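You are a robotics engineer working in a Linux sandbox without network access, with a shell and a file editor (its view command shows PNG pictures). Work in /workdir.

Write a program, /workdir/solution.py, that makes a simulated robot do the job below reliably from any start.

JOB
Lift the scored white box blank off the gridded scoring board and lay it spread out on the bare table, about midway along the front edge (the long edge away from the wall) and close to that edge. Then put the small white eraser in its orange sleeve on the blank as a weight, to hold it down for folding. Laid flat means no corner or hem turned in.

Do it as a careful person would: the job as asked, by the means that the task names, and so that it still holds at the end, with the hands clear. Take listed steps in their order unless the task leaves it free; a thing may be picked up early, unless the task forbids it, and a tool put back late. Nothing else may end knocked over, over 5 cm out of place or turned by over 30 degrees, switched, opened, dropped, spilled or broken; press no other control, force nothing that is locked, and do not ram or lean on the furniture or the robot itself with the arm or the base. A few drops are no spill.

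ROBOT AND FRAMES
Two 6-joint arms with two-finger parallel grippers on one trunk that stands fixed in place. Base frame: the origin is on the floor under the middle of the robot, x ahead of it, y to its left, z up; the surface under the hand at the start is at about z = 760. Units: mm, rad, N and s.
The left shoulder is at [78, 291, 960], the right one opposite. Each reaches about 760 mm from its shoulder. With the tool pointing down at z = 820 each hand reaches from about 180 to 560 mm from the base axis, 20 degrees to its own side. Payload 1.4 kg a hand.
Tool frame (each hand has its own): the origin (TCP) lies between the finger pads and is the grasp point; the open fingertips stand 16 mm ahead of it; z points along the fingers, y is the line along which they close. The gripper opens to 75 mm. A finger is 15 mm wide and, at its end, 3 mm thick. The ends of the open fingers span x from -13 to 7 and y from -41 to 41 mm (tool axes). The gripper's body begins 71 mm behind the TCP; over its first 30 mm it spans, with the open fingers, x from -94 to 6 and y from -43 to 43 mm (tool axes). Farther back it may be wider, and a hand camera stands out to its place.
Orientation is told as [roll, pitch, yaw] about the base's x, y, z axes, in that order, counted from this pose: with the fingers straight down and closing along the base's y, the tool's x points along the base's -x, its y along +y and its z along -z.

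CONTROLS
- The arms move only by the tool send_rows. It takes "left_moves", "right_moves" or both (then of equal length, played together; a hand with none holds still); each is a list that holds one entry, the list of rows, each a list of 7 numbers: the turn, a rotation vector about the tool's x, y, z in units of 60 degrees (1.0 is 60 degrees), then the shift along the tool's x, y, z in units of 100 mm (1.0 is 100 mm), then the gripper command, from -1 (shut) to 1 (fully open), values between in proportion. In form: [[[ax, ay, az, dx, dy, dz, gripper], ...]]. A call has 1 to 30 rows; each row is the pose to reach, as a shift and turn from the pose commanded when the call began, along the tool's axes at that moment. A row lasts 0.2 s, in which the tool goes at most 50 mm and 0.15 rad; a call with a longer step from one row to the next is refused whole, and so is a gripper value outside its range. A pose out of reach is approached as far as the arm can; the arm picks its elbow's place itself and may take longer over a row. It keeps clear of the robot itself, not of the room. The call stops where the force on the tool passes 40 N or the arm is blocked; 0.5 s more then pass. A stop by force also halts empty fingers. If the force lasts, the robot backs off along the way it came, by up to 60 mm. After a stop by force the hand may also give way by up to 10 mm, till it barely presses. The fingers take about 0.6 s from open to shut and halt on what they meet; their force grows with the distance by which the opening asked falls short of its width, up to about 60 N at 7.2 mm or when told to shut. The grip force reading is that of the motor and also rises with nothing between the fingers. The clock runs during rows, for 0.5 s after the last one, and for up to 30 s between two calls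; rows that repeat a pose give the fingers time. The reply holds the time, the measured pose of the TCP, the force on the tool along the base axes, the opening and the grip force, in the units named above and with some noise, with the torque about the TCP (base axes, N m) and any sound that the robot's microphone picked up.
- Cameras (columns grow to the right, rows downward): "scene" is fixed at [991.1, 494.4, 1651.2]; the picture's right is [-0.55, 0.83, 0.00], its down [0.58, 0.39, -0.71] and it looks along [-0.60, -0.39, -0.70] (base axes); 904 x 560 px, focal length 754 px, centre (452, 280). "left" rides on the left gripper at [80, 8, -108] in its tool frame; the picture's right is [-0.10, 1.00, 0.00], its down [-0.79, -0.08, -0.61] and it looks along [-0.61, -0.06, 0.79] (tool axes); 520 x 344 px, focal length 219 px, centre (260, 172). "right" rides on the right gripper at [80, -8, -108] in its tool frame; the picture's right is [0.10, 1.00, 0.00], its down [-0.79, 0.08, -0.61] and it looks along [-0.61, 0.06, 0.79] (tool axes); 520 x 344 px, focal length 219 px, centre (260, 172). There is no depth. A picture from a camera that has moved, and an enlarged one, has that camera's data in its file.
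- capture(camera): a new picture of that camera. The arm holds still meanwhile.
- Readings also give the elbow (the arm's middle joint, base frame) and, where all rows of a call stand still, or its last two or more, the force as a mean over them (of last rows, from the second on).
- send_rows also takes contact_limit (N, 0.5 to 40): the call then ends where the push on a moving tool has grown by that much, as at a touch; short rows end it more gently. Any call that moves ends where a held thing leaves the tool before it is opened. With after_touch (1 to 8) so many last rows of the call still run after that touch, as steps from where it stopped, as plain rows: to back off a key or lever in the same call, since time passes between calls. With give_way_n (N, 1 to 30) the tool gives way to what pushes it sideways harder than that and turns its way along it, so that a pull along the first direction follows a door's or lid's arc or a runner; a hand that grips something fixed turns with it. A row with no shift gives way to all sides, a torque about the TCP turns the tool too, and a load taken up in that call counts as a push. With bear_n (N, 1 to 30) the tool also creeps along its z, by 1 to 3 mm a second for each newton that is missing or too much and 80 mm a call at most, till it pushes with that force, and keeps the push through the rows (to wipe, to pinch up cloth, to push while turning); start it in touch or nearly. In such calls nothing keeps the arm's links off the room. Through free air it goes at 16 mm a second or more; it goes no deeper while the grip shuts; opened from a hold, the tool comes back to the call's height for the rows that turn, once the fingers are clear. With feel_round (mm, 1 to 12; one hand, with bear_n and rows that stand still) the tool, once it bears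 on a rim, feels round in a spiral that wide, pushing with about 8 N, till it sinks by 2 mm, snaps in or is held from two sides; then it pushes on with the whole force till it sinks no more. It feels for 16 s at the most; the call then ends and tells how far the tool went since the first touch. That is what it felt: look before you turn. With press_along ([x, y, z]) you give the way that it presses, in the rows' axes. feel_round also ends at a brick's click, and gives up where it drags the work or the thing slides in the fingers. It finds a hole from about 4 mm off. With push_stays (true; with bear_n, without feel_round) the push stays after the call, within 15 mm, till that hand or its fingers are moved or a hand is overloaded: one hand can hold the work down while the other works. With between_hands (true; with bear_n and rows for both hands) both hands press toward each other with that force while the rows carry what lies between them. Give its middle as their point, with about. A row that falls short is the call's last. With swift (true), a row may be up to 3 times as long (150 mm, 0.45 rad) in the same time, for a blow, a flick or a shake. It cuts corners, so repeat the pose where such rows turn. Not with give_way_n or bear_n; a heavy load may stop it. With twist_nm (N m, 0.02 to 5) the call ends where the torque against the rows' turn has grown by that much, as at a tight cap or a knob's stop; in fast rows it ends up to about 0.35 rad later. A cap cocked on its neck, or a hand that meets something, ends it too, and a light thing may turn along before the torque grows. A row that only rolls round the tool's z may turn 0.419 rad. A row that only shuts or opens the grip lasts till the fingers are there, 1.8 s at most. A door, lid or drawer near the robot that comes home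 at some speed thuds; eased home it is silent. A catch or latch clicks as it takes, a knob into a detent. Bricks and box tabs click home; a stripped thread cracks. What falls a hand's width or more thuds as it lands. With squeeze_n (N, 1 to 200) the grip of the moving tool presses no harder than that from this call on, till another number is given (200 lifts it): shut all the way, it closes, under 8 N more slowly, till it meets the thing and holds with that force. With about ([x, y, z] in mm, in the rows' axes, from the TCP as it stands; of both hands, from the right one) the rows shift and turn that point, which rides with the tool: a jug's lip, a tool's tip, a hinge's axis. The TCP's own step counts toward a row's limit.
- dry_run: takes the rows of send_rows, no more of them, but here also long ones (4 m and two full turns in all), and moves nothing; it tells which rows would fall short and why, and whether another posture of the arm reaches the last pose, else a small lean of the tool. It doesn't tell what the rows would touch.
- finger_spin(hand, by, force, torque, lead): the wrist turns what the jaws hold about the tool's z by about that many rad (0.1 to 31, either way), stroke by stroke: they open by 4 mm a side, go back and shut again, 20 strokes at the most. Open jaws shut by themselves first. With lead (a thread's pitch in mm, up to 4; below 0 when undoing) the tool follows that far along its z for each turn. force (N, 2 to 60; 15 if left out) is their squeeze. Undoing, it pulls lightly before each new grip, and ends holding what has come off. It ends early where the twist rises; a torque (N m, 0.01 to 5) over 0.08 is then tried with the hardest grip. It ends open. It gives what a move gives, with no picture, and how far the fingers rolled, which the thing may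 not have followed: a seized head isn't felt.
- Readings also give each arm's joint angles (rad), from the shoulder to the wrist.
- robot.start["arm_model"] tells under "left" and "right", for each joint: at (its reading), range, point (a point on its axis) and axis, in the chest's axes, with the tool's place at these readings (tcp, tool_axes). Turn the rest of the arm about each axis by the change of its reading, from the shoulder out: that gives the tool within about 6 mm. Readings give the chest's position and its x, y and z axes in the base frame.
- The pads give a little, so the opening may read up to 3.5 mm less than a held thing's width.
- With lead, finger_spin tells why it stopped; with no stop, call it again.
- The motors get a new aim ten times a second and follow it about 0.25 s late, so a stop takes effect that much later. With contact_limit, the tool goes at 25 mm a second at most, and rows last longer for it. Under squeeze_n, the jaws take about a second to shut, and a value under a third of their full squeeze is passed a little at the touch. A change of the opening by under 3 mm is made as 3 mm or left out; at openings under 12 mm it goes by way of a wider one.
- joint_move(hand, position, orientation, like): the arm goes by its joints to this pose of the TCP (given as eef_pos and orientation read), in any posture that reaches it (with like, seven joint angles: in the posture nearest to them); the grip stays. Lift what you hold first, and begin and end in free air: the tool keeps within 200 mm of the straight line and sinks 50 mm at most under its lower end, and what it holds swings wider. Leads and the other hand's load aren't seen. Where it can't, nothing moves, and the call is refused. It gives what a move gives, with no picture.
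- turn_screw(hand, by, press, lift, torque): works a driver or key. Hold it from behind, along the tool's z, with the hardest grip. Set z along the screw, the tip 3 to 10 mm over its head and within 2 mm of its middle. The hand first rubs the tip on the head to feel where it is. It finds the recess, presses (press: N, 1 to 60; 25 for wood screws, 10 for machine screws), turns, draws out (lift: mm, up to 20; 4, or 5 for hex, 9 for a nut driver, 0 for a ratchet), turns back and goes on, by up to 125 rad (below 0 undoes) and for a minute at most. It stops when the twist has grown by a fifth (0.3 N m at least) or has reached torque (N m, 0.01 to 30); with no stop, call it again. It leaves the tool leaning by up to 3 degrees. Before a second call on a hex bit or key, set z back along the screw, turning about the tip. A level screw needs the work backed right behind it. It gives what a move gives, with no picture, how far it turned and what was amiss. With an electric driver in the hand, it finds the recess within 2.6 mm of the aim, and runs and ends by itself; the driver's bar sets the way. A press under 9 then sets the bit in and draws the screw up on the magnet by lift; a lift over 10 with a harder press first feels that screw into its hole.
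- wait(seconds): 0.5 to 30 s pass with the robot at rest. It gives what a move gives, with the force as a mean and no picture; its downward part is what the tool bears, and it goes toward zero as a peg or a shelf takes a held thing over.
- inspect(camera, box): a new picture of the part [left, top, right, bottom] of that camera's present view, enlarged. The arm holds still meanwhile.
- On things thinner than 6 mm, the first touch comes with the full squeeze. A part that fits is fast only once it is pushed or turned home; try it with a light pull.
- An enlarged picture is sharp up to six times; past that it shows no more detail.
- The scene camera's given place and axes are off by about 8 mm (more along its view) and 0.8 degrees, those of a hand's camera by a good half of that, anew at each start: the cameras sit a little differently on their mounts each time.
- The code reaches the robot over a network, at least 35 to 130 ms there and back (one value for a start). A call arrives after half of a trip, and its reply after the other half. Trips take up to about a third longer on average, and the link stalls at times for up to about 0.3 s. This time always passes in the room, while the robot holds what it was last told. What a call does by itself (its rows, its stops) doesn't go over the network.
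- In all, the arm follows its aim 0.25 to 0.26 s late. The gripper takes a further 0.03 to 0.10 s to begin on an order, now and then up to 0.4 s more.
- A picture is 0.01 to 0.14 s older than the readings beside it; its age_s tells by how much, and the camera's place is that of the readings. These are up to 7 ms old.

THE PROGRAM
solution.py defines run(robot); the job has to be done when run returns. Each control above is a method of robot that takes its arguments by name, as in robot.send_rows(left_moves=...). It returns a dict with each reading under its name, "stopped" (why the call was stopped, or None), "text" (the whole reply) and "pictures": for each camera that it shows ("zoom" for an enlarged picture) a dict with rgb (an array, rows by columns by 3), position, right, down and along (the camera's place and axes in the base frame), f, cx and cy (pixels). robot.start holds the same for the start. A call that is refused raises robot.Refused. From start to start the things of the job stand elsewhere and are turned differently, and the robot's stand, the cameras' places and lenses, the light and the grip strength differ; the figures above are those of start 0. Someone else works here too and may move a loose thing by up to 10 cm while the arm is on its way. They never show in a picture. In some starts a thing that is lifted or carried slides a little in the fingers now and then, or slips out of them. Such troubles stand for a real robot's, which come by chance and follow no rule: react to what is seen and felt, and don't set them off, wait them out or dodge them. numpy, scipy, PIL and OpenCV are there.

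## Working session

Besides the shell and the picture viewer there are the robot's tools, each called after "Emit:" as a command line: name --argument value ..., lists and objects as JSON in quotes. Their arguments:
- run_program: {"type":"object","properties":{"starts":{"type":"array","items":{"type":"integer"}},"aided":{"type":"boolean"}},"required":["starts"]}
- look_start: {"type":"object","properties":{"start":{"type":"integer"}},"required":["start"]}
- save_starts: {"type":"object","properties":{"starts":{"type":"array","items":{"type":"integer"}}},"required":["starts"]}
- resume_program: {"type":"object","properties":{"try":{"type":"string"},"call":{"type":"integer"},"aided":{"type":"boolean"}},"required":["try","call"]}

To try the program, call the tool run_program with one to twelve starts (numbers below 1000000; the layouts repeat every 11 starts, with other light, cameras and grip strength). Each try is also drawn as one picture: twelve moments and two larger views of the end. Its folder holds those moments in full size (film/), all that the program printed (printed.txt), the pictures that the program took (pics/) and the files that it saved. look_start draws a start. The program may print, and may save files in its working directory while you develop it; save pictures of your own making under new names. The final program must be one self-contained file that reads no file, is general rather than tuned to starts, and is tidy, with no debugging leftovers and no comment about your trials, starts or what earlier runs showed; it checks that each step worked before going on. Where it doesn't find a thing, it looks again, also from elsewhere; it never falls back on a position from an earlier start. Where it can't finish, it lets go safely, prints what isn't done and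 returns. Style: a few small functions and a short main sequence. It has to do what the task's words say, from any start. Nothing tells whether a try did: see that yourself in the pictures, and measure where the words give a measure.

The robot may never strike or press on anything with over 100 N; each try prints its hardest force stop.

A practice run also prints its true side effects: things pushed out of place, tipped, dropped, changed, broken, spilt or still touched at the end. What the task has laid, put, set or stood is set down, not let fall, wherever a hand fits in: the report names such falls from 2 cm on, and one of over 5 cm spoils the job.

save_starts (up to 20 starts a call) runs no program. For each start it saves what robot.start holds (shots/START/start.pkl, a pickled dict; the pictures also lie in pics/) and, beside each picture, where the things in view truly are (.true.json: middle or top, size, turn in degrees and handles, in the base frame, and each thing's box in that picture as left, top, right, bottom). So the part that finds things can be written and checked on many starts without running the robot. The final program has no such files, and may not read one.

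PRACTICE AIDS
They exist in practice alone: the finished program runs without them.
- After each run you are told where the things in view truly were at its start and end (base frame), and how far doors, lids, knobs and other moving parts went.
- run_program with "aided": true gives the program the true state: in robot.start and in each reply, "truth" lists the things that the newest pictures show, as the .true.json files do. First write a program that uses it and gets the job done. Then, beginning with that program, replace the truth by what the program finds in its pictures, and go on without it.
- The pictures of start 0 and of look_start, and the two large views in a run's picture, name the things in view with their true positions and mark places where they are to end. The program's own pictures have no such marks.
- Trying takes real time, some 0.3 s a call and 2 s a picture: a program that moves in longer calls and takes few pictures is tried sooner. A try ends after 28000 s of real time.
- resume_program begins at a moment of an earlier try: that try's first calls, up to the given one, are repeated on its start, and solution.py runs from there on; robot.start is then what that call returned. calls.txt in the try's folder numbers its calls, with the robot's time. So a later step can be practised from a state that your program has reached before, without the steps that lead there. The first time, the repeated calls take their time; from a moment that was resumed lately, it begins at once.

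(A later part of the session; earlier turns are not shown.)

Emit:
run_program --starts '[100,101,102,103,104,105,106,107,108,109,110]'

```text
start 100: the program ran to its end; ended at 159 s after 133 calls; force stops 0; side effects: none; picture: runs/017_start100/film.png
truly, at the start (base frame, mm): white box blank middle [720.0, 32.0, 779.0], its own corners [[600.0, 64.0, 779.0], [630.0, -52.0, 779.0], [839.0, 0.0, 779.0], [810.0, 117.0, 779.0]], 100% lying open; table front strip top [355.0, 0.0, 760.0], turned -90.0 degrees; eraser middle [500.0, 288.0, 766.0], turned -35.0 degrees; swing-out ruler middle [569.0, -162.0, 773.0], turned to 0.0 degrees (shut 88.0, open 0.0); orange box blank middle [615.0, 385.0, 760.0], its own corners [[510.0, 451.0, 761.0], [504.0, 330.0, 761.0], [720.0, 319.0, 761.0], [726.0, 439.0, 761.0]], 100% lying open; clear guide rail middle [717.0, 148.0, 813.0], turned to 91.0 degrees (shut 0.0, open 92.0); grid sheet middle [648.0, 1.0, 760.0], its own corners [[508.0, 217.0, 760.0], [508.0, -215.0, 760.0], [788.0, -215.0, 760.0], [788.0, 217.0, 760.0]], 100% lying open
truly, at the end (base frame, mm): white box blank middle [357.0, -4.0, 760.0], its own corners [[273.0, -94.0, 760.0], [390.0, -123.0, 760.0], [441.0, 87.0, 760.0], [324.0, 116.0, 760.0]], 100% lying open; table front strip top [355.0, 0.0, 760.0], turned -90.0 degrees; eraser middle [358.0, 16.0, 766.0], turned -90.0 degrees; pulpboard coaster middle [535.0, -440.0, 761.0], turned -88.0 degrees; note card middle [532.0, -585.0, 760.0], its own corners [[497.0, -520.0, 760.0], [490.0, -647.0, 760.0], [567.0, -651.0, 760.0], [573.0, -524.0, 760.0]], 100% lying open; orange box blank middle [615.0, 385.0, 760.0], its own corners [[510.0, 451.0, 761.0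], [504.0, 330.0, 761.0], [720.0, 319.0, 761.0], [726.0, 439.0, 761.0]], 100% lying open; rubber stamp middle [622.0, -455.0, 773.0], turned -81.0 degrees; scored card base middle [610.0, 545.0, 760.0], its own corners [[500.0, 611.0, 761.0], [505.0, 471.0, 761.0], [720.0, 479.0, 761.0], [716.0, 618.0, 761.0]], 100% lying open; swing-out ruler middle [569.0, -162.0, 773.0], turned to -0.0 degrees (shut 88.0, open 0.0); paper offcut middle [655.0, -321.0, 760.0], its own corners [[591.0, -316.0, 760.0], [629.0, -380.0, 760.0], [719.0, -326.0, 760.0], [681.0, -262.0, 760.0]], 100% lying open; bone folder middle [400.0, 741.0, 763.0], turned -90.0 degrees; folded scrap paper middle [663.0, -312.0, 763.0], its own corners [[604.0, -289.0, 760.0], [656.0, -375.0, 760.0], [656.0, -374.0, 761.0], [605.0, -289.0, 761.0]], 51% lying open; folded paper slip middle [667.0, -301.0, 769.0], its own corners [[624.0, -282.0, 762.0], [659.0, -348.0, 762.0], [661.0, -347.0, 763.0], [626.0, -281.0, 763.0]], 52% lying open
truly, parts that move: swing-out ruler turns from 88 (shut) to 0 (open) degrees: 0 at the start, 0 to 0 on the way, -0 at the end; clear guide rail turns from 0 (shut) to 92 (open) degrees: 91 at the start, 91 to 91 on the way, 91 at the end; scoring slider slides from 0 (shut) to 305 (open) mm: 0 at the start, 0 to 0 on the way, 0 at the end; scoring button slides from 0 (shut) to 2 (open) mm: -0 at the start, -0 to -0 on the way, -0 at the end; punch lever turns from 0 (shut) to 8 (open) degrees: -0 at the start, -0 to -0 on the way, -0 at the end
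Done: the blank lies at the front edge with the eraser on it.

start 101: the program ran to its end; ended at 158 s after 128 calls; force stops 0; side effects: none; picture: runs/017_start101/film.png
truly, at the start (base frame, mm): white box blank middle [620.0, 33.0, 779.0], its own corners [[500.0, 65.0, 779.0], [530.0, -52.0, 779.0], [739.0, 1.0, 779.0], [710.0, 118.0, 779.0]], 100% lying open; table front strip top [255.0, 0.0, 760.0], turned -90.0 degrees; eraser middle [385.0, 333.0, 766.0], turned 98.0 degrees; swing-out ruler middle [469.0, -162.0, 773.0], turned to 0.0 degrees (shut 88.0, open 0.0); orange box blank middle [515.0, 385.0, 760.0], its own corners [[410.0, 451.0, 761.0], [404.0, 330.0, 761.0], [620.0, 319.0, 761.0], [626.0, 440.0, 761.0]], 100% lying open; clear guide rail middle [617.0, 149.0, 813.0], turned to 91.0 degrees (shut 0.0, open 92.0); grid sheet middle [548.0, 1.0, 760.0], its own corners [[408.0, 217.0, 760.0], [408.0, -215.0, 760.0], [688.0, -215.0, 760.0], [688.0, 217.0, 760.0]], 100% lying open; scoring board middle [616.0, 33.0, 774.0], turned -90.0 degrees; scored card base middle [510.0, 545.0, 760.0], its own corners [[400.0, 611.0, 761.0], [405.0, 471.0, 761.0], [620.0, 479.0, 761.0], [615.0, 619.0, 761.0]], 100% lying open; folded paper slip middle [567.0, -301.0, 769.0], its own corners [[524.0, -281.0, 762.0], [559.0, -348.0, 762.0], [561.0, -347.0, 763.0], [526.0, -281.0, 763.0]], 52% lying open
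truly, at the end (base frame, mm): white box blank middle [248.0, -26.0, 760.0], its own corners [[170.0, -122.0, 760.0], [289.0, -143.0, 760.0], [325.0, 70.0, 760.0], [207.0, 90.0, 760.0]], 100% lying open; table front strip top [255.0, 0.0, 760.0], turned -90.0 degrees; eraser middle [253.0, -35.0, 766.0], turned 91.0 degrees; pulpboard coaster middle [435.0, -440.0, 761.0], turned -88.0 degrees; rubber stamp middle [522.0, -455.0, 773.0], turned -81.0 degrees; orange box blank middle [513.0, 385.0, 760.0], its own corners [[409.0, 451.0, 761.0], [402.0, 331.0, 761.0], [618.0, 318.0, 761.0], [625.0, 439.0, 761.0]], 100% lying open; note card middle [432.0, -585.0, 760.0], its own corners [[397.0, -520.0, 760.0], [391.0, -646.0, 760.0], [467.0, -650.0, 760.0], [473.0, -524.0, 760.0]], 100% lying open; rubber stamp middle [507.0, -538.0, 773.0], turned -111.0 degrees; scored card base middle [510.0, 545.0, 760.0], its own corners [[400.0, 611.0, 761.0], [405.0, 471.0, 761.0], [620.0, 479.0, 761.0], [615.0, 619.0, 761.0]], 100% lying open; paper offcut middle [555.0, -321.0, 760.0], its own corners [[491.0, -316.0, 760.0], [529.0, -380.0, 760.0], [619.0, -326.0, 760.0], [581.0, -262.0, 760.0]], 100% lying open; folded scrap paper middle [564.0, -312.0, 763.0], its own corners [[504.0, -289.0, 760.0], [556.0, -375.0, 760.0], [556.0, -374.0, 761.0], [505.0, -289.0, 761.0]], 51% lying open; folded paper slip middle [567.0, -301.0, 769.0], its own corners [[524.0, -281.0, 762.0], [559.0, -348.0, 762.0], [561.0, -347.0, 763.0], [526.0, -281.0, 763.0]], 52% lying open; swing-out ruler middle [469.0, -162.0, 773.0], turned to -0.0 degrees (shut 88.0, open 0.0); orange ink pad lid middle [608.0, -480.0, 776.0], turned to -0.0 degrees (shut 0.0, open 150.0); orange ink pad middle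 [610.0, -480.0, 767.0], turned -90.0 degrees; rubber stamp middle [528.0, -635.0, 773.0], turned -62.0 degrees
truly, parts that move: swing-out ruler turns from 88 (shut) to 0 (open) degrees: 0 at the start, 0 to 0 on the way, -0 at the end; clear guide rail turns from 0 (shut) to 92 (open) degrees: 91 at the start, 91 to 91 on the way, 91 at the end; black ink pad lid turns from 0 (shut) to 150 (open) degrees: -0 at the start, -0 to -0 on the way, -0 at the end; orange ink pad lid turns from 0 (shut) to 150 (open) degrees: -0 at the start, -0 to -0 on the way, -0 at the end; scoring slider slides from 0 (shut) to 305 (open) mm: 0 at the start, 0 to 0 on the way, 0 at the end; scoring button slides from 0 (shut) to 2 (open) mm: -0 at the start, -0 to -0 on the way, -0 at the end; punch lever turns from 0 (shut) to 8 (open) degrees: -0 at the start, -0 to -0 on the way, -0 at the end
Done: the blank lies at the front edge with the eraser on it.

start 102: the program ran to its end; ended at 156 s after 131 calls; force stops 0; side effects: none; picture: runs/017_start102/film.png
truly, at the start (base frame, mm): white box blank middle [670.0, 32.0, 779.0], its own corners [[550.0, 64.0, 779.0], [580.0, -52.0, 779.0], [789.0, 0.0, 779.0], [760.0, 117.0, 779.0]], 100% lying open; table front strip top [305.0, 0.0, 760.0], turned -90.0 degrees; eraser middle [499.0, 259.0, 766.0], turned -134.0 degrees; swing-out ruler middle [519.0, -162.0, 773.0], turned to 0.0 degrees (shut 88.0, open 0.0); orange box blank middle [565.0, 385.0, 760.0], its own corners [[460.0, 451.0, 761.0], [454.0, 330.0, 761.0], [670.0, 319.0, 761.0], [676.0, 439.0, 761.0]], 100% lying open; clear guide rail middle [667.0, 148.0, 813.0], turned to 91.0 degrees (shut 0.0, open 92.0); grid sheet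 middle [598.0, 1.0, 760.0], its own corners [[458.0, 217.0, 760.0], [458.0, -215.0, 760.0], [738.0, -215.0, 760.0], [738.0, 217.0, 760.0]], 100% lying open; scoring board middle [666.0, 33.0, 774.0], turned -90.0 degrees; folded paper slip middle [617.0, -301.0, 769.0], its own corners [[574.0, -282.0, 762.0], [609.0, -348.0, 762.0], [611.0, -347.0, 763.0], [576.0, -281.0, 763.0]], 52% lying open; paper offcut middle [605.0, -321.0, 760.0], its own corners [[541.0, -316.0, 760.0], [579.0, -380.0, 760.0], [669.0, -326.0, 760.0], [631.0, -262.0, 760.0]], 100% lying open; folded scrap paper middle [613.0, -312.0, 763.0], its own corners [[554.0, -289.0, 760.0], [606.0, -375.0, 760.0], [606.0, -374.0, 761.0], [555.0, -289.0, 761.0]], 51% lying open; pulpboard coaster middle [485.0, -440.0, 761.0], turned -88.0 degrees
truly, at the end (base frame, mm): white box blank middle [292.0, 6.0, 760.0], its own corners [[220.0, -94.0, 760.0], [339.0, -108.0, 760.0], [364.0, 106.0, 760.0], [245.0, 120.0, 760.0]], 100% lying open; table front strip top [305.0, 0.0, 760.0], turned -90.0 degrees; eraser middle [300.0, -3.0, 766.0], turned 88.0 degrees; pulpboard coaster middle [485.0, -440.0, 761.0], turned -88.0 degrees; note card middle [482.0, -585.0, 760.0], its own corners [[447.0, -520.0, 760.0], [440.0, -647.0, 760.0], [517.0, -651.0, 760.0], [523.0, -524.0, 760.0]], 100% lying open; orange box blank middle [565.0, 385.0, 760.0], its own corners [[460.0, 451.0, 761.0], [454.0, 330.0, 761.0], [670.0, 319.0, 761.0], [676.0, 439.0, 761.0]], 100% lying open; rubber stamp middle [572.0, -455.0, 773.0], turned -81.0 degrees; rubber stamp middle [557.0, -538.0, 773.0], turned -111.0 degrees; scored card base middle [560.0, 545.0, 760.0], its own corners [[450.0, 611.0, 761.0], [455.0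, 471.0, 761.0], [670.0, 479.0, 761.0], [666.0, 618.0, 761.0]], 100% lying open; paper offcut middle [605.0, -321.0, 760.0], its own corners [[541.0, -316.0, 760.0], [579.0, -380.0, 760.0], [669.0, -326.0, 760.0], [631.0, -262.0, 760.0]], 100% lying open; swing-out ruler middle [519.0, -162.0, 773.0], turned to -0.0 degrees (shut 88.0, open 0.0); folded scrap paper middle [613.0, -312.0, 763.0], its own corners [[554.0, -289.0, 760.0], [606.0, -375.0, 760.0], [606.0, -374.0, 761.0], [555.0, -289.0, 761.0]], 51% lying open; folded paper slip middle [617.0, -301.0, 769.0], its own corners [[574.0, -282.0, 762.0], [609.0, -348.0, 762.0], [611.0, -347.0, 763.0], [576.0, -281.0, 763.0]], 52% lying open; rubber stamp middle [578.0, -635.0, 773.0], turned -62.0 degrees; orange ink pad lid middle [658.0, -480.0, 776.0], turned to -0.0 degrees (shut 0.0, open 150.0); orange ink pad middle [660.0, -480.0, 767.0], turned -90.0 degrees
truly, parts that move: swing-out ruler turns from 88 (shut) to 0 (open) degrees: 0 at the start, 0 to 0 on the way, -0 at the end; clear guide rail turns from 0 (shut) to 92 (open) degrees: 91 at the start, 91 to 91 on the way, 91 at the end; scoring slider slides from 0 (shut) to 305 (open) mm: 0 at the start, 0 to 0 on the way, 0 at the end; scoring button slides from 0 (shut) to 2 (open) mm: -0 at the start, -0 to -0 on the way, -0 at the end; orange ink pad lid turns from 0 (shut) to 150 (open) degrees: -0 at the start, -0 to -0 on the way, -0 at the end; punch lever turns from 0 (shut) to 8 (open) degrees: -0 at the start, -0 to -0 on the way, -0 at the end
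Done: the blank lies at the front edge with the eraser on it.

start 103: the program ran to its end; ended at 180 s after 161 calls; force stops 0; side effects: none; picture: runs/017_start103/film.png
truly, at the start (base frame, mm): white box blank middle [670.0, 32.0, 779.0], its own corners [[550.0, 64.0, 779.0], [580.0, -52.0, 779.0], [789.0, 0.0, 779.0], [760.0, 117.0, 779.0]], 100% lying open; table front strip top [305.0, 0.0, 760.0], turned -90.0 degrees; eraser middle [522.0, 287.0, 766.0], turned -174.0 degrees; swing-out ruler middle [519.0, -162.0, 773.0], turned to 0.0 degrees (shut 88.0, open 0.0); grid sheet middle [598.0, 1.0, 760.0], its own corners [[458.0, 217.0, 760.0], [458.0, -215.0, 760.0], [738.0, -215.0, 760.0], [738.0, 217.0, 760.0]], 100% lying open; clear guide rail middle [667.0, 148.0, 813.0], turned to 91.0 degrees (shut 0.0, open 92.0); orange box blank middle [565.0, 385.0, 760.0], its own corners [[460.0, 451.0, 761.0], [454.0, 330.0, 761.0], [670.0, 319.0, 761.0], [676.0, 439.0, 761.0]], 100% lying open; folded paper slip middle [617.0, -301.0, 769.0], its own corners [[574.0, -282.0, 762.0], [609.0, -348.0, 762.0], [611.0, -347.0, 763.0], [576.0, -281.0, 763.0]], 52% lying open; paper offcut middle [605.0, -321.0, 760.0], its own corners [[541.0, -316.0, 760.0], [579.0, -380.0, 760.0], [669.0, -326.0, 760.0], [631.0, -262.0, 760.0]], 100% lying open; folded scrap paper middle [613.0, -312.0, 763.0], its own corners [[554.0, -289.0, 760.0], [606.0, -375.0, 760.0], [606.0, -374.0, 761.0], [555.0, -289.0, 761.0]], 51% lying open; scoring board middle [666.0, 33.0, 774.0], turned -90.0 degrees; pulpboard coaster middle [485.0, -440.0, 761.0], turned -88.0 degrees
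truly, at the end (base frame, mm): white box blank middle [293.0, 16.0, 760.0], its own corners [[214.0, -78.0, 760.0], [332.0, -101.0, 760.0], [373.0, 111.0, 760.0], [254.0, 134.0, 760.0]], 100% lying open; table front strip top [305.0, 0.0, 760.0], turned -90.0 degrees; eraser middle [308.0, 18.0, 766.0], turned 90.0 degrees; pulpboard coaster middle [485.0, -440.0, 761.0], turned -88.0 degrees; note card middle [482.0, -585.0, 760.0], its own corners [[447.0, -520.0, 760.0], [440.0, -647.0, 760.0], [517.0, -651.0, 760.0], [523.0, -524.0, 760.0]], 100% lying open; rubber stamp middle [572.0, -455.0, 773.0], turned -81.0 degrees; orange box blank middle [565.0, 385.0, 760.0], its own corners [[460.0, 451.0, 761.0], [454.0, 330.0, 761.0], [670.0, 319.0, 761.0], [676.0, 439.0, 761.0]], 100% lying open; rubber stamp middle [557.0, -538.0, 773.0], turned -111.0 degrees; scored card base middle [560.0, 545.0, 760.0], its own corners [[450.0, 611.0, 761.0], [455.0, 471.0, 761.0], [670.0, 479.0, 761.0], [666.0, 618.0, 761.0]], 100% lying open; paper offcut middle [605.0, -321.0, 760.0], its own corners [[541.0, -316.0, 760.0], [579.0, -380.0, 760.0], [669.0, -326.0, 760.0], [631.0, -262.0, 760.0]], 100% lying open; swing-out ruler middle [519.0, -162.0, 773.0], turned to -0.0 degrees (shut 88.0, open 0.0); folded scrap paper middle [613.0, -312.0, 763.0], its own corners [[554.0, -289.0, 760.0], [606.0, -375.0, 760.0], [606.0, -374.0, 761.0], [555.0, -289.0, 761.0]], 51% lying open; folded paper slip middle [617.0, -301.0, 769.0], its own corners [[574.0, -282.0, 762.0], [609.0, -348.0, 762.0], [611.0, -347.0, 763.0], [576.0, -281.0, 763.0]], 52% lying open; rubber stamp middle [578.0, -635.0, 773.0], turned -62.0 degrees; bone folder middle [350.0, 742.0, 763.0], turned -90.0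 degrees; orange ink pad lid middle [658.0, -480.0, 776.0], turned to -0.0 degrees (shut 0.0, open 150.0)
truly, parts that move: swing-out ruler turns from 88 (shut) to 0 (open) degrees: 0 at the start, 0 to 0 on the way, -0 at the end; clear guide rail turns from 0 (shut) to 92 (open) degrees: 91 at the start, 91 to 91 on the way, 91 at the end; scoring slider slides from 0 (shut) to 305 (open) mm: 0 at the start, 0 to 0 on the way, 0 at the end; scoring button slides from 0 (shut) to 2 (open) mm: -0 at the start, -0 to -0 on the way, -0 at the end; orange ink pad lid turns from 0 (shut) to 150 (open) degrees: -0 at the start, -0 to -0 on the way, -0 at the end; punch lever turns from 0 (shut) to 8 (open) degrees: -0 at the start, -0 to -0 on the way, -0 at the end
Done: the blank lies at the front edge with the eraser on it.

start 104: the program ran to its end; ended at 159 s after 129 calls; force stops 0; side effects: none; picture: runs/017_start104/film.png
truly, at the start (base frame, mm): white box blank middle [670.0, 32.0, 779.0], its own corners [[550.0, 64.0, 779.0], [580.0, -52.0, 779.0], [789.0, 0.0, 779.0], [760.0, 117.0, 779.0]], 100% lying open; table front strip top [305.0, 0.0, 760.0], turned -90.0 degrees; eraser middle [469.0, 290.0, 766.0], turned -2.0 degrees; swing-out ruler middle [519.0, -162.0, 773.0], turned to 0.0 degrees (shut 88.0, open 0.0); grid sheet middle [598.0, 1.0, 760.0], its own corners [[458.0, 217.0, 760.0], [458.0, -215.0, 760.0], [738.0, -215.0, 760.0], [738.0, 217.0, 760.0]], 100% lying open; orange box blank middle [565.0, 385.0, 760.0], its own corners [[460.0, 451.0, 761.0], [454.0, 330.0, 761.0], [670.0, 319.0, 761.0], [676.0, 439.0, 761.0]], 100% lying open; folded paper slip middle [617.0, -301.0, 769.0], its own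 corners [[574.0, -282.0, 762.0], [609.0, -348.0, 762.0], [611.0, -347.0, 763.0], [576.0, -281.0, 763.0]], 52% lying open; paper offcut middle [605.0, -321.0, 760.0], its own corners [[541.0, -316.0, 760.0], [579.0, -380.0, 760.0], [669.0, -326.0, 760.0], [631.0, -262.0, 760.0]], 100% lying open; folded scrap paper middle [613.0, -312.0, 763.0], its own corners [[554.0, -289.0, 760.0], [606.0, -375.0, 760.0], [606.0, -374.0, 761.0], [555.0, -289.0, 761.0]], 51% lying open; scoring board middle [666.0, 33.0, 774.0], turned -90.0 degrees; clear guide rail middle [667.0, 148.0, 813.0], turned to 91.0 degrees (shut 0.0, open 92.0); pulpboard coaster middle [485.0, -440.0, 761.0], turned -88.0 degrees
truly, at the end (base frame, mm): white box blank middle [297.0, -7.0, 760.0], its own corners [[221.0, -104.0, 760.0], [340.0, -123.0, 760.0], [374.0, 90.0, 760.0], [255.0, 109.0, 760.0]], 100% lying open; table front strip top [305.0, 0.0, 760.0], turned -90.0 degrees; eraser middle [292.0, -2.0, 766.0], turned -92.0 degrees; pulpboard coaster middle [485.0, -440.0, 761.0], turned -88.0 degrees; note card middle [482.0, -585.0, 760.0], its own corners [[447.0, -520.0, 760.0], [440.0, -647.0, 760.0], [517.0, -651.0, 760.0], [523.0, -524.0, 760.0]], 100% lying open; rubber stamp middle [572.0, -455.0, 773.0], turned -81.0 degrees; orange box blank middle [565.0, 385.0, 760.0], its own corners [[460.0, 451.0, 761.0], [454.0, 330.0, 761.0], [670.0, 319.0, 761.0], [676.0, 439.0, 761.0]], 100% lying open; rubber stamp middle [557.0, -538.0, 773.0], turned -111.0 degrees; scored card base middle [560.0, 545.0, 760.0], its own corners [[450.0, 611.0, 761.0], [455.0, 471.0, 761.0], [670.0, 479.0, 761.0], [666.0, 618.0, 761.0]], 100% lying open; paper offcut middle [605.0, -321.0, 760.0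], its own corners [[541.0, -316.0, 760.0], [579.0, -380.0, 760.0], [669.0, -326.0, 760.0], [631.0, -262.0, 760.0]], 100% lying open; swing-out ruler middle [519.0, -162.0, 773.0], turned to -0.0 degrees (shut 88.0, open 0.0); folded scrap paper middle [613.0, -312.0, 763.0], its own corners [[554.0, -289.0, 760.0], [606.0, -375.0, 760.0], [606.0, -374.0, 761.0], [555.0, -289.0, 761.0]], 51% lying open; folded paper slip middle [617.0, -301.0, 769.0], its own corners [[574.0, -282.0, 762.0], [609.0, -348.0, 762.0], [611.0, -347.0, 763.0], [576.0, -281.0, 763.0]], 52% lying open; bone folder middle [350.0, 742.0, 763.0], turned -90.0 degrees; rubber stamp middle [578.0, -635.0, 773.0], turned -62.0 degrees; orange ink pad lid middle [658.0, -480.0, 776.0], turned to -0.0 degrees (shut 0.0, open 150.0)
truly, parts that move: swing-out ruler turns from 88 (shut) to 0 (open) degrees: 0 at the start, 0 to 0 on the way, -0 at the end; clear guide rail turns from 0 (shut) to 92 (open) degrees: 91 at the start, 91 to 91 on the way, 91 at the end; scoring slider slides from 0 (shut) to 305 (open) mm: 0 at the start, 0 to 0 on the way, 0 at the end; scoring button slides from 0 (shut) to 2 (open) mm: -0 at the start, -0 to -0 on the way, -0 at the end; punch lever turns from 0 (shut) to 8 (open) degrees: -0 at the start, -0 to -0 on the way, -0 at the end; orange ink pad lid turns from 0 (shut) to 150 (open) degrees: -0 at the start, -0 to -0 on the way, -0 at the end
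Done: the blank lies at the front edge with the eraser on it.

start 105: the program ran to its end; ended at 192 s after 159 calls; force stops 0; side effects: none; picture: runs/017_start105/film.png
truly, at the start (base frame, mm): white box blank middle [670.0, 82.0, 779.0], its own corners [[550.0, 114.0, 779.0], [580.0, -2.0, 779.0], [789.0, 50.0, 779.0], [760.0, 167.0, 779.0]], 100% lying open; table front strip top [305.0, 50.0, 760.0], turned -90.0 degrees; eraser middle [445.0, 313.0, 766.0], turned 37.0 degrees; swing-out ruler middle [519.0, -112.0, 773.0], turned to 0.0 degrees (shut 88.0, open 0.0); orange box blank middle [565.0, 435.0, 760.0], its own corners [[460.0, 501.0, 761.0], [454.0, 380.0, 761.0], [670.0, 369.0, 761.0], [676.0, 489.0, 761.0]], 100% lying open; grid sheet middle [598.0, 51.0, 760.0], its own corners [[458.0, 267.0, 760.0], [458.0, -165.0, 760.0], [738.0, -165.0, 760.0], [738.0, 267.0, 760.0]], 100% lying open; clear guide rail middle [667.0, 198.0, 813.0], turned to 91.0 degrees (shut 0.0, open 92.0)
truly, at the end (base frame, mm): white box blank middle [289.0, 52.0, 760.0], its own corners [[219.0, -50.0, 760.0], [339.0, -61.0, 760.0], [358.0, 154.0, 760.0], [238.0, 165.0, 760.0]], 100% lying open; table front strip top [305.0, 50.0, 760.0], turned -90.0 degrees; eraser middle [292.0, 59.0, 766.0], turned -89.0 degrees; pulpboard coaster middle [485.0, -390.0, 761.0], turned -88.0 degrees; note card middle [482.0, -535.0, 760.0], its own corners [[447.0, -470.0, 760.0], [441.0, -597.0, 760.0], [517.0, -601.0, 760.0], [523.0, -474.0, 760.0]], 100% lying open; rubber stamp middle [557.0, -488.0, 773.0], turned -111.0 degrees; rubber stamp middle [572.0, -405.0, 773.0], turned -81.0 degrees; orange box blank middle [565.0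, 435.0, 760.0], its own corners [[460.0, 501.0, 761.0], [454.0, 380.0, 761.0], [670.0, 369.0, 761.0], [676.0, 489.0, 761.0]], 100% lying open; scored card base middle [560.0, 595.0, 760.0], its own corners [[450.0, 661.0, 761.0], [455.0, 521.0, 761.0], [670.0, 529.0, 761.0], [666.0, 668.0, 761.0]], 100% lying open; paper offcut middle [605.0, -271.0, 760.0], its own corners [[541.0, -266.0, 760.0], [579.0, -330.0, 760.0], [669.0, -276.0, 760.0], [631.0, -212.0, 760.0]], 100% lying open; wooden plaque middle [482.0, -685.0, 763.0], turned -87.0 degrees; folded scrap paper middle [613.0, -262.0, 763.0], its own corners [[554.0, -239.0, 760.0], [606.0, -325.0, 760.0], [606.0, -324.0, 761.0], [555.0, -239.0, 761.0]], 51% lying open; folded paper slip middle [617.0, -251.0, 769.0], its own corners [[574.0, -232.0, 762.0], [609.0, -298.0, 762.0], [611.0, -297.0, 763.0], [576.0, -231.0, 763.0]], 52% lying open; orange ink pad lid middle [658.0, -430.0, 776.0], turned to -0.0 degrees (shut 0.0, open 150.0); cleaning cloth middle [302.0, -756.0, 762.0], its own corners [[217.0, -694.0, 761.0], [246.0, -840.0, 763.0], [387.0, -816.0, 767.0], [364.0, -671.0, 762.0]], 100% lying open; swing-out ruler middle [519.0, -112.0, 773.0], turned to -0.0 degrees (shut 88.0, open 0.0)
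truly, parts that move: swing-out ruler turns from 88 (shut) to 0 (open) degrees: 0 at the start, 0 to 0 on the way, -0 at the end; clear guide rail turns from 0 (shut) to 92 (open) degrees: 91 at the start, 91 to 91 on the way, 91 at the end; scoring slider slides from 0 (shut) to 305 (open) mm: 0 at the start, 0 to 0 on the way, 0 at the end; scoring button slides from 0 (shut) to 2 (open) mm: -0 at the start, -0 to -0 on the way, -0 at the end; orange ink pad lid turns from 0 (shut) to 150 (open) degrees: -0 at the start, -0 to -0 on the way, -0 at the end; punch lever turns from 0 (shut) to 8 (open) degrees: -0 at the start, -0 to -0 on the way, -0 at the end
Done: the blank lies at the front edge with the eraser on it.

start 106: the program ran to its end; ended at 159 s after 132 calls; force stops 0; side effects: none; picture: runs/017_start106/film.png
truly, at the start (base frame, mm): white box blank middle [670.0, 32.0, 779.0], its own corners [[550.0, 64.0, 779.0], [580.0, -52.0, 779.0], [789.0, 0.0, 779.0], [760.0, 117.0, 779.0]], 100% lying open; table front strip top [305.0, 0.0, 760.0], turned -90.0 degrees; eraser middle [630.0, 246.0, 766.0], turned -32.0 degrees; swing-out ruler middle [519.0, -162.0, 773.0], turned to 0.0 degrees (shut 88.0, open 0.0); orange box blank middle [565.0, 385.0, 760.0], its own corners [[460.0, 451.0, 761.0], [454.0, 330.0, 761.0], [670.0, 319.0, 761.0], [676.0, 439.0, 761.0]], 100% lying open; grid sheet middle [598.0, 1.0, 760.0], its own corners [[458.0, 217.0, 760.0], [458.0, -215.0, 760.0], [738.0, -215.0, 760.0], [738.0, 217.0, 760.0]], 100% lying open; clear guide rail middle [667.0, 148.0, 813.0], turned to 91.0 degrees (shut 0.0, open 92.0); folded paper slip middle [617.0, -301.0, 769.0], its own corners [[574.0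, -282.0, 762.0], [609.0, -348.0, 762.0], [611.0, -347.0, 763.0], [576.0, -281.0, 763.0]], 52% lying open; paper offcut middle [605.0, -321.0, 760.0], its own corners [[541.0, -316.0, 760.0], [579.0, -380.0, 760.0], [669.0, -326.0, 760.0], [631.0, -262.0, 760.0]], 100% lying open; folded scrap paper middle [613.0, -312.0, 763.0], its own corners [[554.0, -289.0, 760.0], [606.0, -375.0, 760.0], [606.0, -374.0, 761.0], [555.0, -289.0, 761.0]], 51% lying open; pulpboard coaster middle [485.0, -440.0, 761.0], turned -88.0 degrees; scoring board middle [666.0, 33.0, 774.0], turned -90.0 degrees
truly, at the end (base frame, mm): white box blank middle [280.0, -27.0, 760.0], its own corners [[210.0, -129.0, 760.0], [330.0, -140.0, 760.0], [351.0, 75.0, 760.0], [230.0, 86.0, 760.0]], 100% lying open; table front strip top [305.0, 0.0, 760.0], turned -90.0 degrees; eraser middle [275.0, -27.0, 766.0], turned -90.0 degrees; pulpboard coaster middle [485.0, -440.0, 761.0], turned -88.0 degrees; note card middle [482.0, -585.0, 760.0], its own corners [[447.0, -520.0, 760.0], [440.0, -647.0, 760.0], [517.0, -651.0, 760.0], [523.0, -524.0, 760.0]], 100% lying open; orange box blank middle [565.0, 385.0, 760.0], its own corners [[460.0, 451.0, 761.0], [454.0, 330.0, 761.0], [670.0, 319.0, 761.0], [676.0, 439.0, 761.0]], 100% lying open; rubber stamp middle [572.0, -455.0, 773.0], turned -81.0 degrees; rubber stamp middle [557.0, -538.0, 773.0], turned -111.0 degrees; scored card base middle [560.0, 545.0, 760.0], its own corners [[450.0, 611.0, 761.0], [455.0, 471.0, 761.0], [670.0, 479.0, 761.0], [666.0, 618.0, 761.0]], 100% lying open; swing-out ruler middle [519.0, -162.0, 773.0], turned to -0.0 degrees (shut 88.0, open 0.0); paper offcut middle [605.0, -321.0, 760.0], its own corners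 [[541.0, -316.0, 760.0], [579.0, -380.0, 760.0], [669.0, -326.0, 760.0], [631.0, -262.0, 760.0]], 100% lying open; folded scrap paper middle [613.0, -312.0, 763.0], its own corners [[554.0, -289.0, 760.0], [606.0, -375.0, 760.0], [606.0, -374.0, 761.0], [555.0, -289.0, 761.0]], 51% lying open; folded paper slip middle [617.0, -301.0, 769.0], its own corners [[574.0, -282.0, 762.0], [609.0, -348.0, 762.0], [611.0, -347.0, 763.0], [576.0, -281.0, 763.0]], 52% lying open; orange ink pad lid middle [658.0, -480.0, 776.0], turned to -0.0 degrees (shut 0.0, open 150.0); rubber stamp middle [578.0, -635.0, 773.0], turned -62.0 degrees; orange ink pad middle [660.0, -480.0, 767.0], turned -90.0 degrees
truly, parts that move: swing-out ruler turns from 88 (shut) to 0 (open) degrees: 0 at the start, 0 to 0 on the way, -0 at the end; clear guide rail turns from 0 (shut) to 92 (open) degrees: 91 at the start, 91 to 91 on the way, 91 at the end; scoring slider slides from 0 (shut) to 305 (open) mm: 0 at the start, 0 to 0 on the way, 0 at the end; scoring button slides from 0 (shut) to 2 (open) mm: -0 at the start, -0 to -0 on the way, -0 at the end; orange ink pad lid turns from 0 (shut) to 150 (open) degrees: -0 at the start, -0 to -0 on the way, -0 at the end; punch lever turns from 0 (shut) to 8 (open) degrees: -0 at the start, -0 to -0 on the way, -0 at the end; punch ram slides from 0 (shut) to 11 (open) mm: -0 at the start, -0 to -0 on the way, -0 at the end
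Done: the blank lies at the front edge with the eraser on it.

start 107: the program ran to its end; ended at 241 s after 209 calls; force stops 0; side effects: none; picture: runs/017_start107/film.png
truly, at the start (base frame, mm): white box blank middle [720.0, 82.0, 779.0], its own corners [[600.0, 114.0, 779.0], [630.0, -2.0, 779.0], [839.0, 50.0, 779.0], [810.0, 167.0, 779.0]], 100% lying open; table front strip top [355.0, 50.0, 760.0], turned -90.0 degrees; eraser middle [557.0, 342.0, 766.0], turned 169.0 degrees; swing-out ruler middle [569.0, -112.0, 773.0], turned to 0.0 degrees (shut 88.0, open 0.0); orange box blank middle [615.0, 435.0, 760.0], its own corners [[510.0, 501.0, 761.0], [504.0, 380.0, 761.0], [720.0, 369.0, 761.0], [726.0, 489.0, 761.0]], 100% lying open; grid sheet middle [648.0, 51.0, 760.0], its own corners [[508.0, 267.0, 760.0], [508.0, -165.0, 760.0], [788.0, -165.0, 760.0], [788.0, 267.0, 760.0]], 100% lying open; clear guide rail middle [717.0, 198.0, 813.0], turned to 91.0 degrees (shut 0.0, open 92.0)
truly, at the end (base frame, mm): white box blank middle [347.0, 46.0, 760.0], its own corners [[295.0, -66.0, 760.0], [416.0, -57.0, 760.0], [399.0, 158.0, 760.0], [279.0, 149.0, 760.0]], 100% lying open; table front strip top [355.0, 50.0, 760.0], turned -90.0 degrees; eraser middle [345.0, 43.0, 766.0], turned 92.0 degrees; pulpboard coaster middle [535.0, -390.0, 761.0], turned -88.0 degrees; note card middle [532.0, -535.0, 760.0], its own corners [[497.0, -470.0, 760.0], [491.0, -597.0, 760.0], [567.0, -601.0, 760.0], [573.0, -474.0, 760.0]], 100% lying open; rubber stamp middle [607.0, -488.0, 773.0], turned -111.0 degrees; rubber stamp middle [622.0, -405.0, 773.0], turned -81.0 degrees; orange box blank middle [615.0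, 435.0, 760.0], its own corners [[510.0, 501.0, 761.0], [504.0, 380.0, 761.0], [720.0, 369.0, 761.0], [726.0, 489.0, 761.0]], 100% lying open; cleaning cloth middle [352.0, -756.0, 762.0], its own corners [[267.0, -694.0, 761.0], [296.0, -840.0, 763.0], [437.0, -816.0, 767.0], [414.0, -671.0, 762.0]], 100% lying open; scored card base middle [610.0, 595.0, 760.0], its own corners [[500.0, 661.0, 761.0], [505.0, 521.0, 761.0], [720.0, 529.0, 761.0], [716.0, 668.0, 761.0]], 100% lying open; wooden plaque middle [532.0, -685.0, 763.0], turned -87.0 degrees; rubber stamp middle [628.0, -585.0, 773.0], turned -62.0 degrees; paper offcut middle [655.0, -271.0, 760.0], its own corners [[591.0, -266.0, 760.0], [629.0, -330.0, 760.0], [719.0, -276.0, 760.0], [681.0, -212.0, 760.0]], 100% lying open; swing-out ruler middle [569.0, -112.0, 773.0], turned to -0.0 degrees (shut 88.0, open 0.0); folded scrap paper middle [663.0, -262.0, 763.0], its own corners [[604.0, -239.0, 760.0], [656.0, -325.0, 760.0], [656.0, -324.0, 761.0], [605.0, -239.0, 761.0]], 51% lying open; folded paper slip middle [667.0, -251.0, 769.0], its own corners [[624.0, -232.0, 762.0], [659.0, -298.0, 762.0], [661.0, -297.0, 763.0], [626.0, -231.0, 763.0]], 52% lying open
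truly, parts that move: swing-out ruler turns from 88 (shut) to 0 (open) degrees: 0 at the start, 0 to 0 on the way, -0 at the end; clear guide rail turns from 0 (shut) to 92 (open) degrees: 91 at the start, 91 to 91 on the way, 91 at the end; scoring slider slides from 0 (shut) to 305 (open) mm: 0 at the start, 0 to 0 on the way, 0 at the end; scoring button slides from 0 (shut) to 2 (open) mm: -0 at the start, -0 to -0 on the way, -0 at the end; punch lever turns from 0 (shut) to 8 (open) degrees: -0 at the start, -0 to -0 on the way, -0 at the end
Done: the blank lies at the front edge with the eraser on it.

start 108: the program ran to its end; ended at 155 s after 128 calls; force stops 0; side effects: none; picture: runs/017_start108/film.png
truly, at the start (base frame, mm): white box blank middle [670.0, 32.0, 779.0], its own corners [[550.0, 64.0, 779.0], [580.0, -52.0, 779.0], [789.0, 0.0, 779.0], [760.0, 117.0, 779.0]], 100% lying open; table front strip top [305.0, 0.0, 760.0], turned -90.0 degrees; eraser middle [517.0, 282.0, 766.0], turned -162.0 degrees; swing-out ruler middle [519.0, -162.0, 773.0], turned to 0.0 degrees (shut 88.0, open 0.0); orange box blank middle [565.0, 385.0, 760.0], its own corners [[460.0, 451.0, 761.0], [454.0, 330.0, 761.0], [670.0, 319.0, 761.0], [676.0, 439.0, 761.0]], 100% lying open; clear guide rail middle [667.0, 148.0, 813.0], turned to 91.0 degrees (shut 0.0, open 92.0); grid sheet middle [598.0, 1.0, 760.0], its own corners [[458.0, 217.0, 760.0], [458.0, -215.0, 760.0], [738.0, -215.0, 760.0], [738.0, 217.0, 760.0]], 100% lying open; scoring board middle [666.0, 33.0, 774.0], turned -90.0 degrees; scored card base middle [560.0, 545.0, 760.0], its own corners [[450.0, 611.0, 761.0], [455.0, 471.0, 761.0], [670.0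, 479.0, 761.0], [666.0, 618.0, 761.0]], 100% lying open
truly, at the end (base frame, mm): white box blank middle [279.0, -24.0, 760.0], its own corners [[205.0, -123.0, 760.0], [325.0, -138.0, 760.0], [352.0, 76.0, 760.0], [232.0, 91.0, 760.0]], 100% lying open; table front strip top [305.0, 0.0, 760.0], turned -90.0 degrees; eraser middle [287.0, -9.0, 766.0], turned 89.0 degrees; pulpboard coaster middle [485.0, -440.0, 761.0], turned -88.0 degrees; note card middle [482.0, -585.0, 760.0], its own corners [[447.0, -520.0, 760.0], [440.0, -647.0, 760.0], [517.0, -651.0, 760.0], [523.0, -524.0, 760.0]], 100% lying open; orange box blank middle [565.0, 385.0, 760.0], its own corners [[460.0, 451.0, 761.0], [454.0, 330.0, 761.0], [670.0, 319.0, 761.0], [676.0, 439.0, 761.0]], 100% lying open; rubber stamp middle [572.0, -455.0, 773.0], turned -81.0 degrees; scored card base middle [560.0, 545.0, 760.0], its own corners [[450.0, 611.0, 761.0], [455.0, 471.0, 761.0], [670.0, 479.0, 761.0], [666.0, 618.0, 761.0]], 100% lying open; paper offcut middle [605.0, -321.0, 760.0], its own corners [[541.0, -316.0, 760.0], [579.0, -380.0, 760.0], [669.0, -326.0, 760.0], [631.0, -262.0, 760.0]], 100% lying open; swing-out ruler middle [519.0, -162.0, 773.0], turned to -0.0 degrees (shut 88.0, open 0.0); folded scrap paper middle [613.0, -312.0, 763.0], its own corners [[554.0, -289.0, 760.0], [606.0, -375.0, 760.0], [606.0, -374.0, 761.0], [555.0, -289.0, 761.0]], 51% lying open; folded paper slip middle [617.0, -301.0, 769.0], its own corners [[574.0, -282.0, 762.0], [609.0, -348.0, 762.0], [611.0, -347.0, 763.0], [576.0, -281.0, 763.0]], 52% lying open; bone folder middle [350.0, 742.0, 763.0], turned -90.0 degrees; rubber stamp middle [578.0, -635.0, 773.0], turned -62.0 degrees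; orange ink pad lid middle [658.0, -480.0, 776.0], turned to -0.0 degrees (shut 0.0, open 150.0); orange ink pad middle [660.0, -480.0, 767.0], turned -90.0 degrees
truly, parts that move: swing-out ruler turns from 88 (shut) to 0 (open) degrees: 0 at the start, 0 to 0 on the way, -0 at the end; clear guide rail turns from 0 (shut) to 92 (open) degrees: 91 at the start, 91 to 91 on the way, 91 at the end; scoring slider slides from 0 (shut) to 305 (open) mm: 0 at the start, 0 to 0 on the way, 0 at the end; scoring button slides from 0 (shut) to 2 (open) mm: -0 at the start, -0 to -0 on the way, -0 at the end; punch lever turns from 0 (shut) to 8 (open) degrees: -0 at the start, -0 to -0 on the way, -0 at the end; orange ink pad lid turns from 0 (shut) to 150 (open) degrees: -0 at the start, -0 to -0 on the way, -0 at the end
Done: the blank lies at the front edge with the eraser on it.

start 109: the program ran to its end; ended at 182 s after 154 calls; force stops 0; side effects: none; picture: runs/017_start109/film.png
truly, at the start (base frame, mm): white box blank middle [670.0, 33.0, 779.0], its own corners [[550.0, 65.0, 779.0], [580.0, -52.0, 779.0], [789.0, 1.0, 779.0], [760.0, 118.0, 779.0]], 100% lying open; table front strip top [305.0, 0.0, 760.0], turned -90.0 degrees; eraser middle [505.0, 262.0, 766.0], turned -21.0 degrees; orange box blank middle [565.0, 385.0, 760.0], its own corners [[460.0, 451.0, 761.0], [454.0, 330.0, 761.0], [670.0, 319.0, 761.0], [676.0, 440.0, 761.0]], 100% lying open; swing-out ruler middle [519.0, -162.0, 773.0], turned to 0.0 degrees (shut 88.0, open 0.0); clear guide rail middle [667.0, 149.0, 813.0], turned to 91.0 degrees (shut 0.0, open 92.0); grid sheet middle [598.0, 1.0, 760.0], its own corners [[458.0, 217.0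, 760.0], [458.0, -215.0, 760.0], [738.0, -215.0, 760.0], [738.0, 217.0, 760.0]], 100% lying open; scored card base middle [560.0, 545.0, 760.0], its own corners [[450.0, 611.0, 761.0], [455.0, 471.0, 761.0], [670.0, 479.0, 761.0], [665.0, 619.0, 761.0]], 100% lying open; scoring board middle [666.0, 33.0, 774.0], turned -90.0 degrees
truly, at the end (base frame, mm): white box blank middle [312.0, 10.0, 760.0], its own corners [[248.0, -96.0, 760.0], [369.0, -100.0, 760.0], [375.0, 116.0, 760.0], [255.0, 120.0, 760.0]], 100% lying open; table front strip top [305.0, 0.0, 760.0], turned -90.0 degrees; eraser middle [308.0, 7.0, 766.0], turned -91.0 degrees; pulpboard coaster middle [485.0, -440.0, 761.0], turned -88.0 degrees; note card middle [482.0, -585.0, 760.0], its own corners [[447.0, -520.0, 760.0], [441.0, -646.0, 760.0], [517.0, -650.0, 760.0], [523.0, -524.0, 760.0]], 100% lying open; orange box blank middle [565.0, 385.0, 760.0], its own corners [[460.0, 451.0, 761.0], [454.0, 330.0, 761.0], [670.0, 319.0, 761.0], [676.0, 440.0, 761.0]], 100% lying open; rubber stamp middle [572.0, -455.0, 773.0], turned -81.0 degrees; rubber stamp middle [557.0, -538.0, 773.0], turned -111.0 degrees; scored card base middle [560.0, 545.0, 760.0], its own corners [[450.0, 611.0, 761.0], [455.0, 471.0, 761.0], [670.0, 479.0, 761.0], [665.0, 619.0, 761.0]], 100% lying open; paper offcut middle [605.0, -321.0, 760.0], its own corners [[541.0, -316.0, 760.0], [579.0, -380.0, 760.0], [669.0, -326.0, 760.0], [631.0, -262.0, 760.0]], 100% lying open; swing-out ruler middle [519.0, -162.0, 773.0], turned to -0.0 degrees (shut 88.0, open 0.0); folded scrap paper middle [614.0, -312.0, 763.0], its own corners [[554.0, -289.0, 760.0], [606.0, -375.0, 760.0], [606.0, -374.0, 761.0], [555.0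, -289.0, 761.0]], 51% lying open; folded paper slip middle [617.0, -301.0, 769.0], its own corners [[574.0, -281.0, 762.0], [609.0, -348.0, 762.0], [611.0, -347.0, 763.0], [576.0, -281.0, 763.0]], 52% lying open; bone folder middle [350.0, 742.0, 763.0], turned -90.0 degrees; rubber stamp middle [578.0, -635.0, 773.0], turned -62.0 degrees; orange ink pad lid middle [658.0, -480.0, 776.0], turned to -0.0 degrees (shut 0.0, open 150.0)
truly, parts that move: swing-out ruler turns from 88 (shut) to 0 (open) degrees: 0 at the start, 0 to 0 on the way, -0 at the end; clear guide rail turns from 0 (shut) to 92 (open) degrees: 91 at the start, 91 to 91 on the way, 91 at the end; scoring slider slides from 0 (shut) to 305 (open) mm: 0 at the start, 0 to 0 on the way, 0 at the end; scoring button slides from 0 (shut) to 2 (open) mm: -0 at the start, -0 to -0 on the way, -0 at the end; orange ink pad lid turns from 0 (shut) to 150 (open) degrees: -0 at the start, -0 to -0 on the way, -0 at the end; punch lever turns from 0 (shut) to 8 (open) degrees: -0 at the start, -0 to -0 on the way, -0 at the end; punch ram slides from 0 (shut) to 11 (open) mm: -0 at the start, -0 to -0 on the way, -0 at the end
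Done: the blank lies at the front edge with the eraser on it.

start 110: the program ran to its end; ended at 188 s after 162 calls; force stops 0; side effects: none; picture: runs/017_start110/film.png
truly, at the start (base frame, mm): white box blank middle [720.0, 32.0, 779.0], its own corners [[600.0, 64.0, 779.0], [630.0, -52.0, 779.0], [839.0, 0.0, 779.0], [810.0, 117.0, 779.0]], 100% lying open; table front strip top [355.0, 0.0, 760.0], turned -90.0 degrees; eraser middle [507.0, 287.0, 766.0], turned 5.0 degrees; swing-out ruler middle [569.0, -162.0, 773.0], turned to 0.0 degrees (shut 88.0, open 0.0); orange box blank middle [615.0, 385.0, 760.0], its own corners [[510.0, 451.0, 761.0], [504.0, 330.0, 761.0], [720.0, 319.0, 761.0], [726.0, 439.0, 761.0]], 100% lying open; clear guide rail middle [717.0, 148.0, 813.0], turned to 91.0 degrees (shut 0.0, open 92.0); grid sheet middle [648.0, 1.0, 760.0], its own corners [[508.0, 217.0, 760.0], [508.0, -215.0, 760.0], [788.0, -215.0, 760.0], [788.0, 217.0, 760.0]], 100% lying open; scoring board middle [716.0, 33.0, 774.0], turned -90.0 degrees; folded paper slip middle [667.0, -301.0, 769.0], its own corners [[624.0, -282.0, 762.0], [659.0, -348.0, 762.0], [661.0, -347.0, 763.0], [626.0, -281.0, 763.0]], 52% lying open; pulpboard coaster middle [535.0, -440.0, 761.0], turned -88.0 degrees
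truly, at the end (base frame, mm): white box blank middle [342.0, -2.0, 760.0], its own corners [[263.0, -97.0, 760.0], [381.0, -119.0, 760.0], [421.0, 93.0, 760.0], [302.0, 115.0, 760.0]], 100% lying open; table front strip top [355.0, 0.0, 760.0], turned -90.0 degrees; eraser middle [359.0, 13.0, 766.0], turned -91.0 degrees; pulpboard coaster middle [535.0, -440.0, 761.0], turned -88.0 degrees; note card middle [532.0, -585.0, 760.0], its own corners [[497.0, -520.0, 760.0], [490.0, -647.0, 760.0], [567.0, -651.0, 760.0], [573.0, -524.0, 760.0]], 100% lying open; orange box blank middle [615.0, 385.0, 760.0], its own corners [[510.0, 451.0, 761.0], [504.0, 330.0, 761.0], [720.0, 319.0, 761.0], [726.0, 439.0, 761.0]], 100% lying open; rubber stamp middle [622.0, -455.0, 773.0], turned -81.0 degrees; rubber stamp middle [607.0, -538.0, 773.0], turned -111.0 degrees; scored card base middle [610.0, 545.0, 760.0], its own corners [[500.0, 611.0, 761.0], [505.0, 471.0, 761.0], [720.0, 479.0, 761.0], [716.0, 618.0, 761.0]], 100% lying open; swing-out ruler middle [569.0, -162.0, 773.0], turned to -0.0 degrees (shut 88.0, open 0.0); bone folder middle [400.0, 741.0, 763.0], turned -90.0 degrees; paper offcut middle [655.0, -321.0, 760.0], its own corners [[591.0, -316.0, 760.0], [629.0, -380.0, 760.0], [719.0, -326.0, 760.0], [681.0, -262.0, 760.0]], 100% lying open; folded scrap paper middle [663.0, -312.0, 763.0], its own corners [[604.0, -289.0, 760.0], [656.0, -375.0, 760.0], [656.0, -374.0, 761.0], [605.0, -289.0, 761.0]], 51% lying open; folded paper slip middle [667.0, -301.0, 769.0], its own corners [[624.0, -282.0, 762.0], [659.0, -348.0, 762.0], [661.0, -347.0, 763.0], [626.0, -281.0, 763.0]], 52% lying open
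truly, parts that move: swing-out ruler turns from 88 (shut) to 0 (open) degrees: 0 at the start, 0 to 0 on the way, -0 at the end; clear guide rail turns from 0 (shut) to 92 (open) degrees: 91 at the start, 91 to 91 on the way, 91 at the end; scoring slider slides from 0 (shut) to 305 (open) mm: 0 at the start, 0 to 0 on the way, 0 at the end; scoring button slides from 0 (shut) to 2 (open) mm: -0 at the start, -0 to -0 on the way, -0 at the end; punch lever turns from 0 (shut) to 8 (open) degrees: -0 at the start, -0 to -0 on the way, -0 at the end
Done: the blank lies at the front edge with the eraser on it.
```

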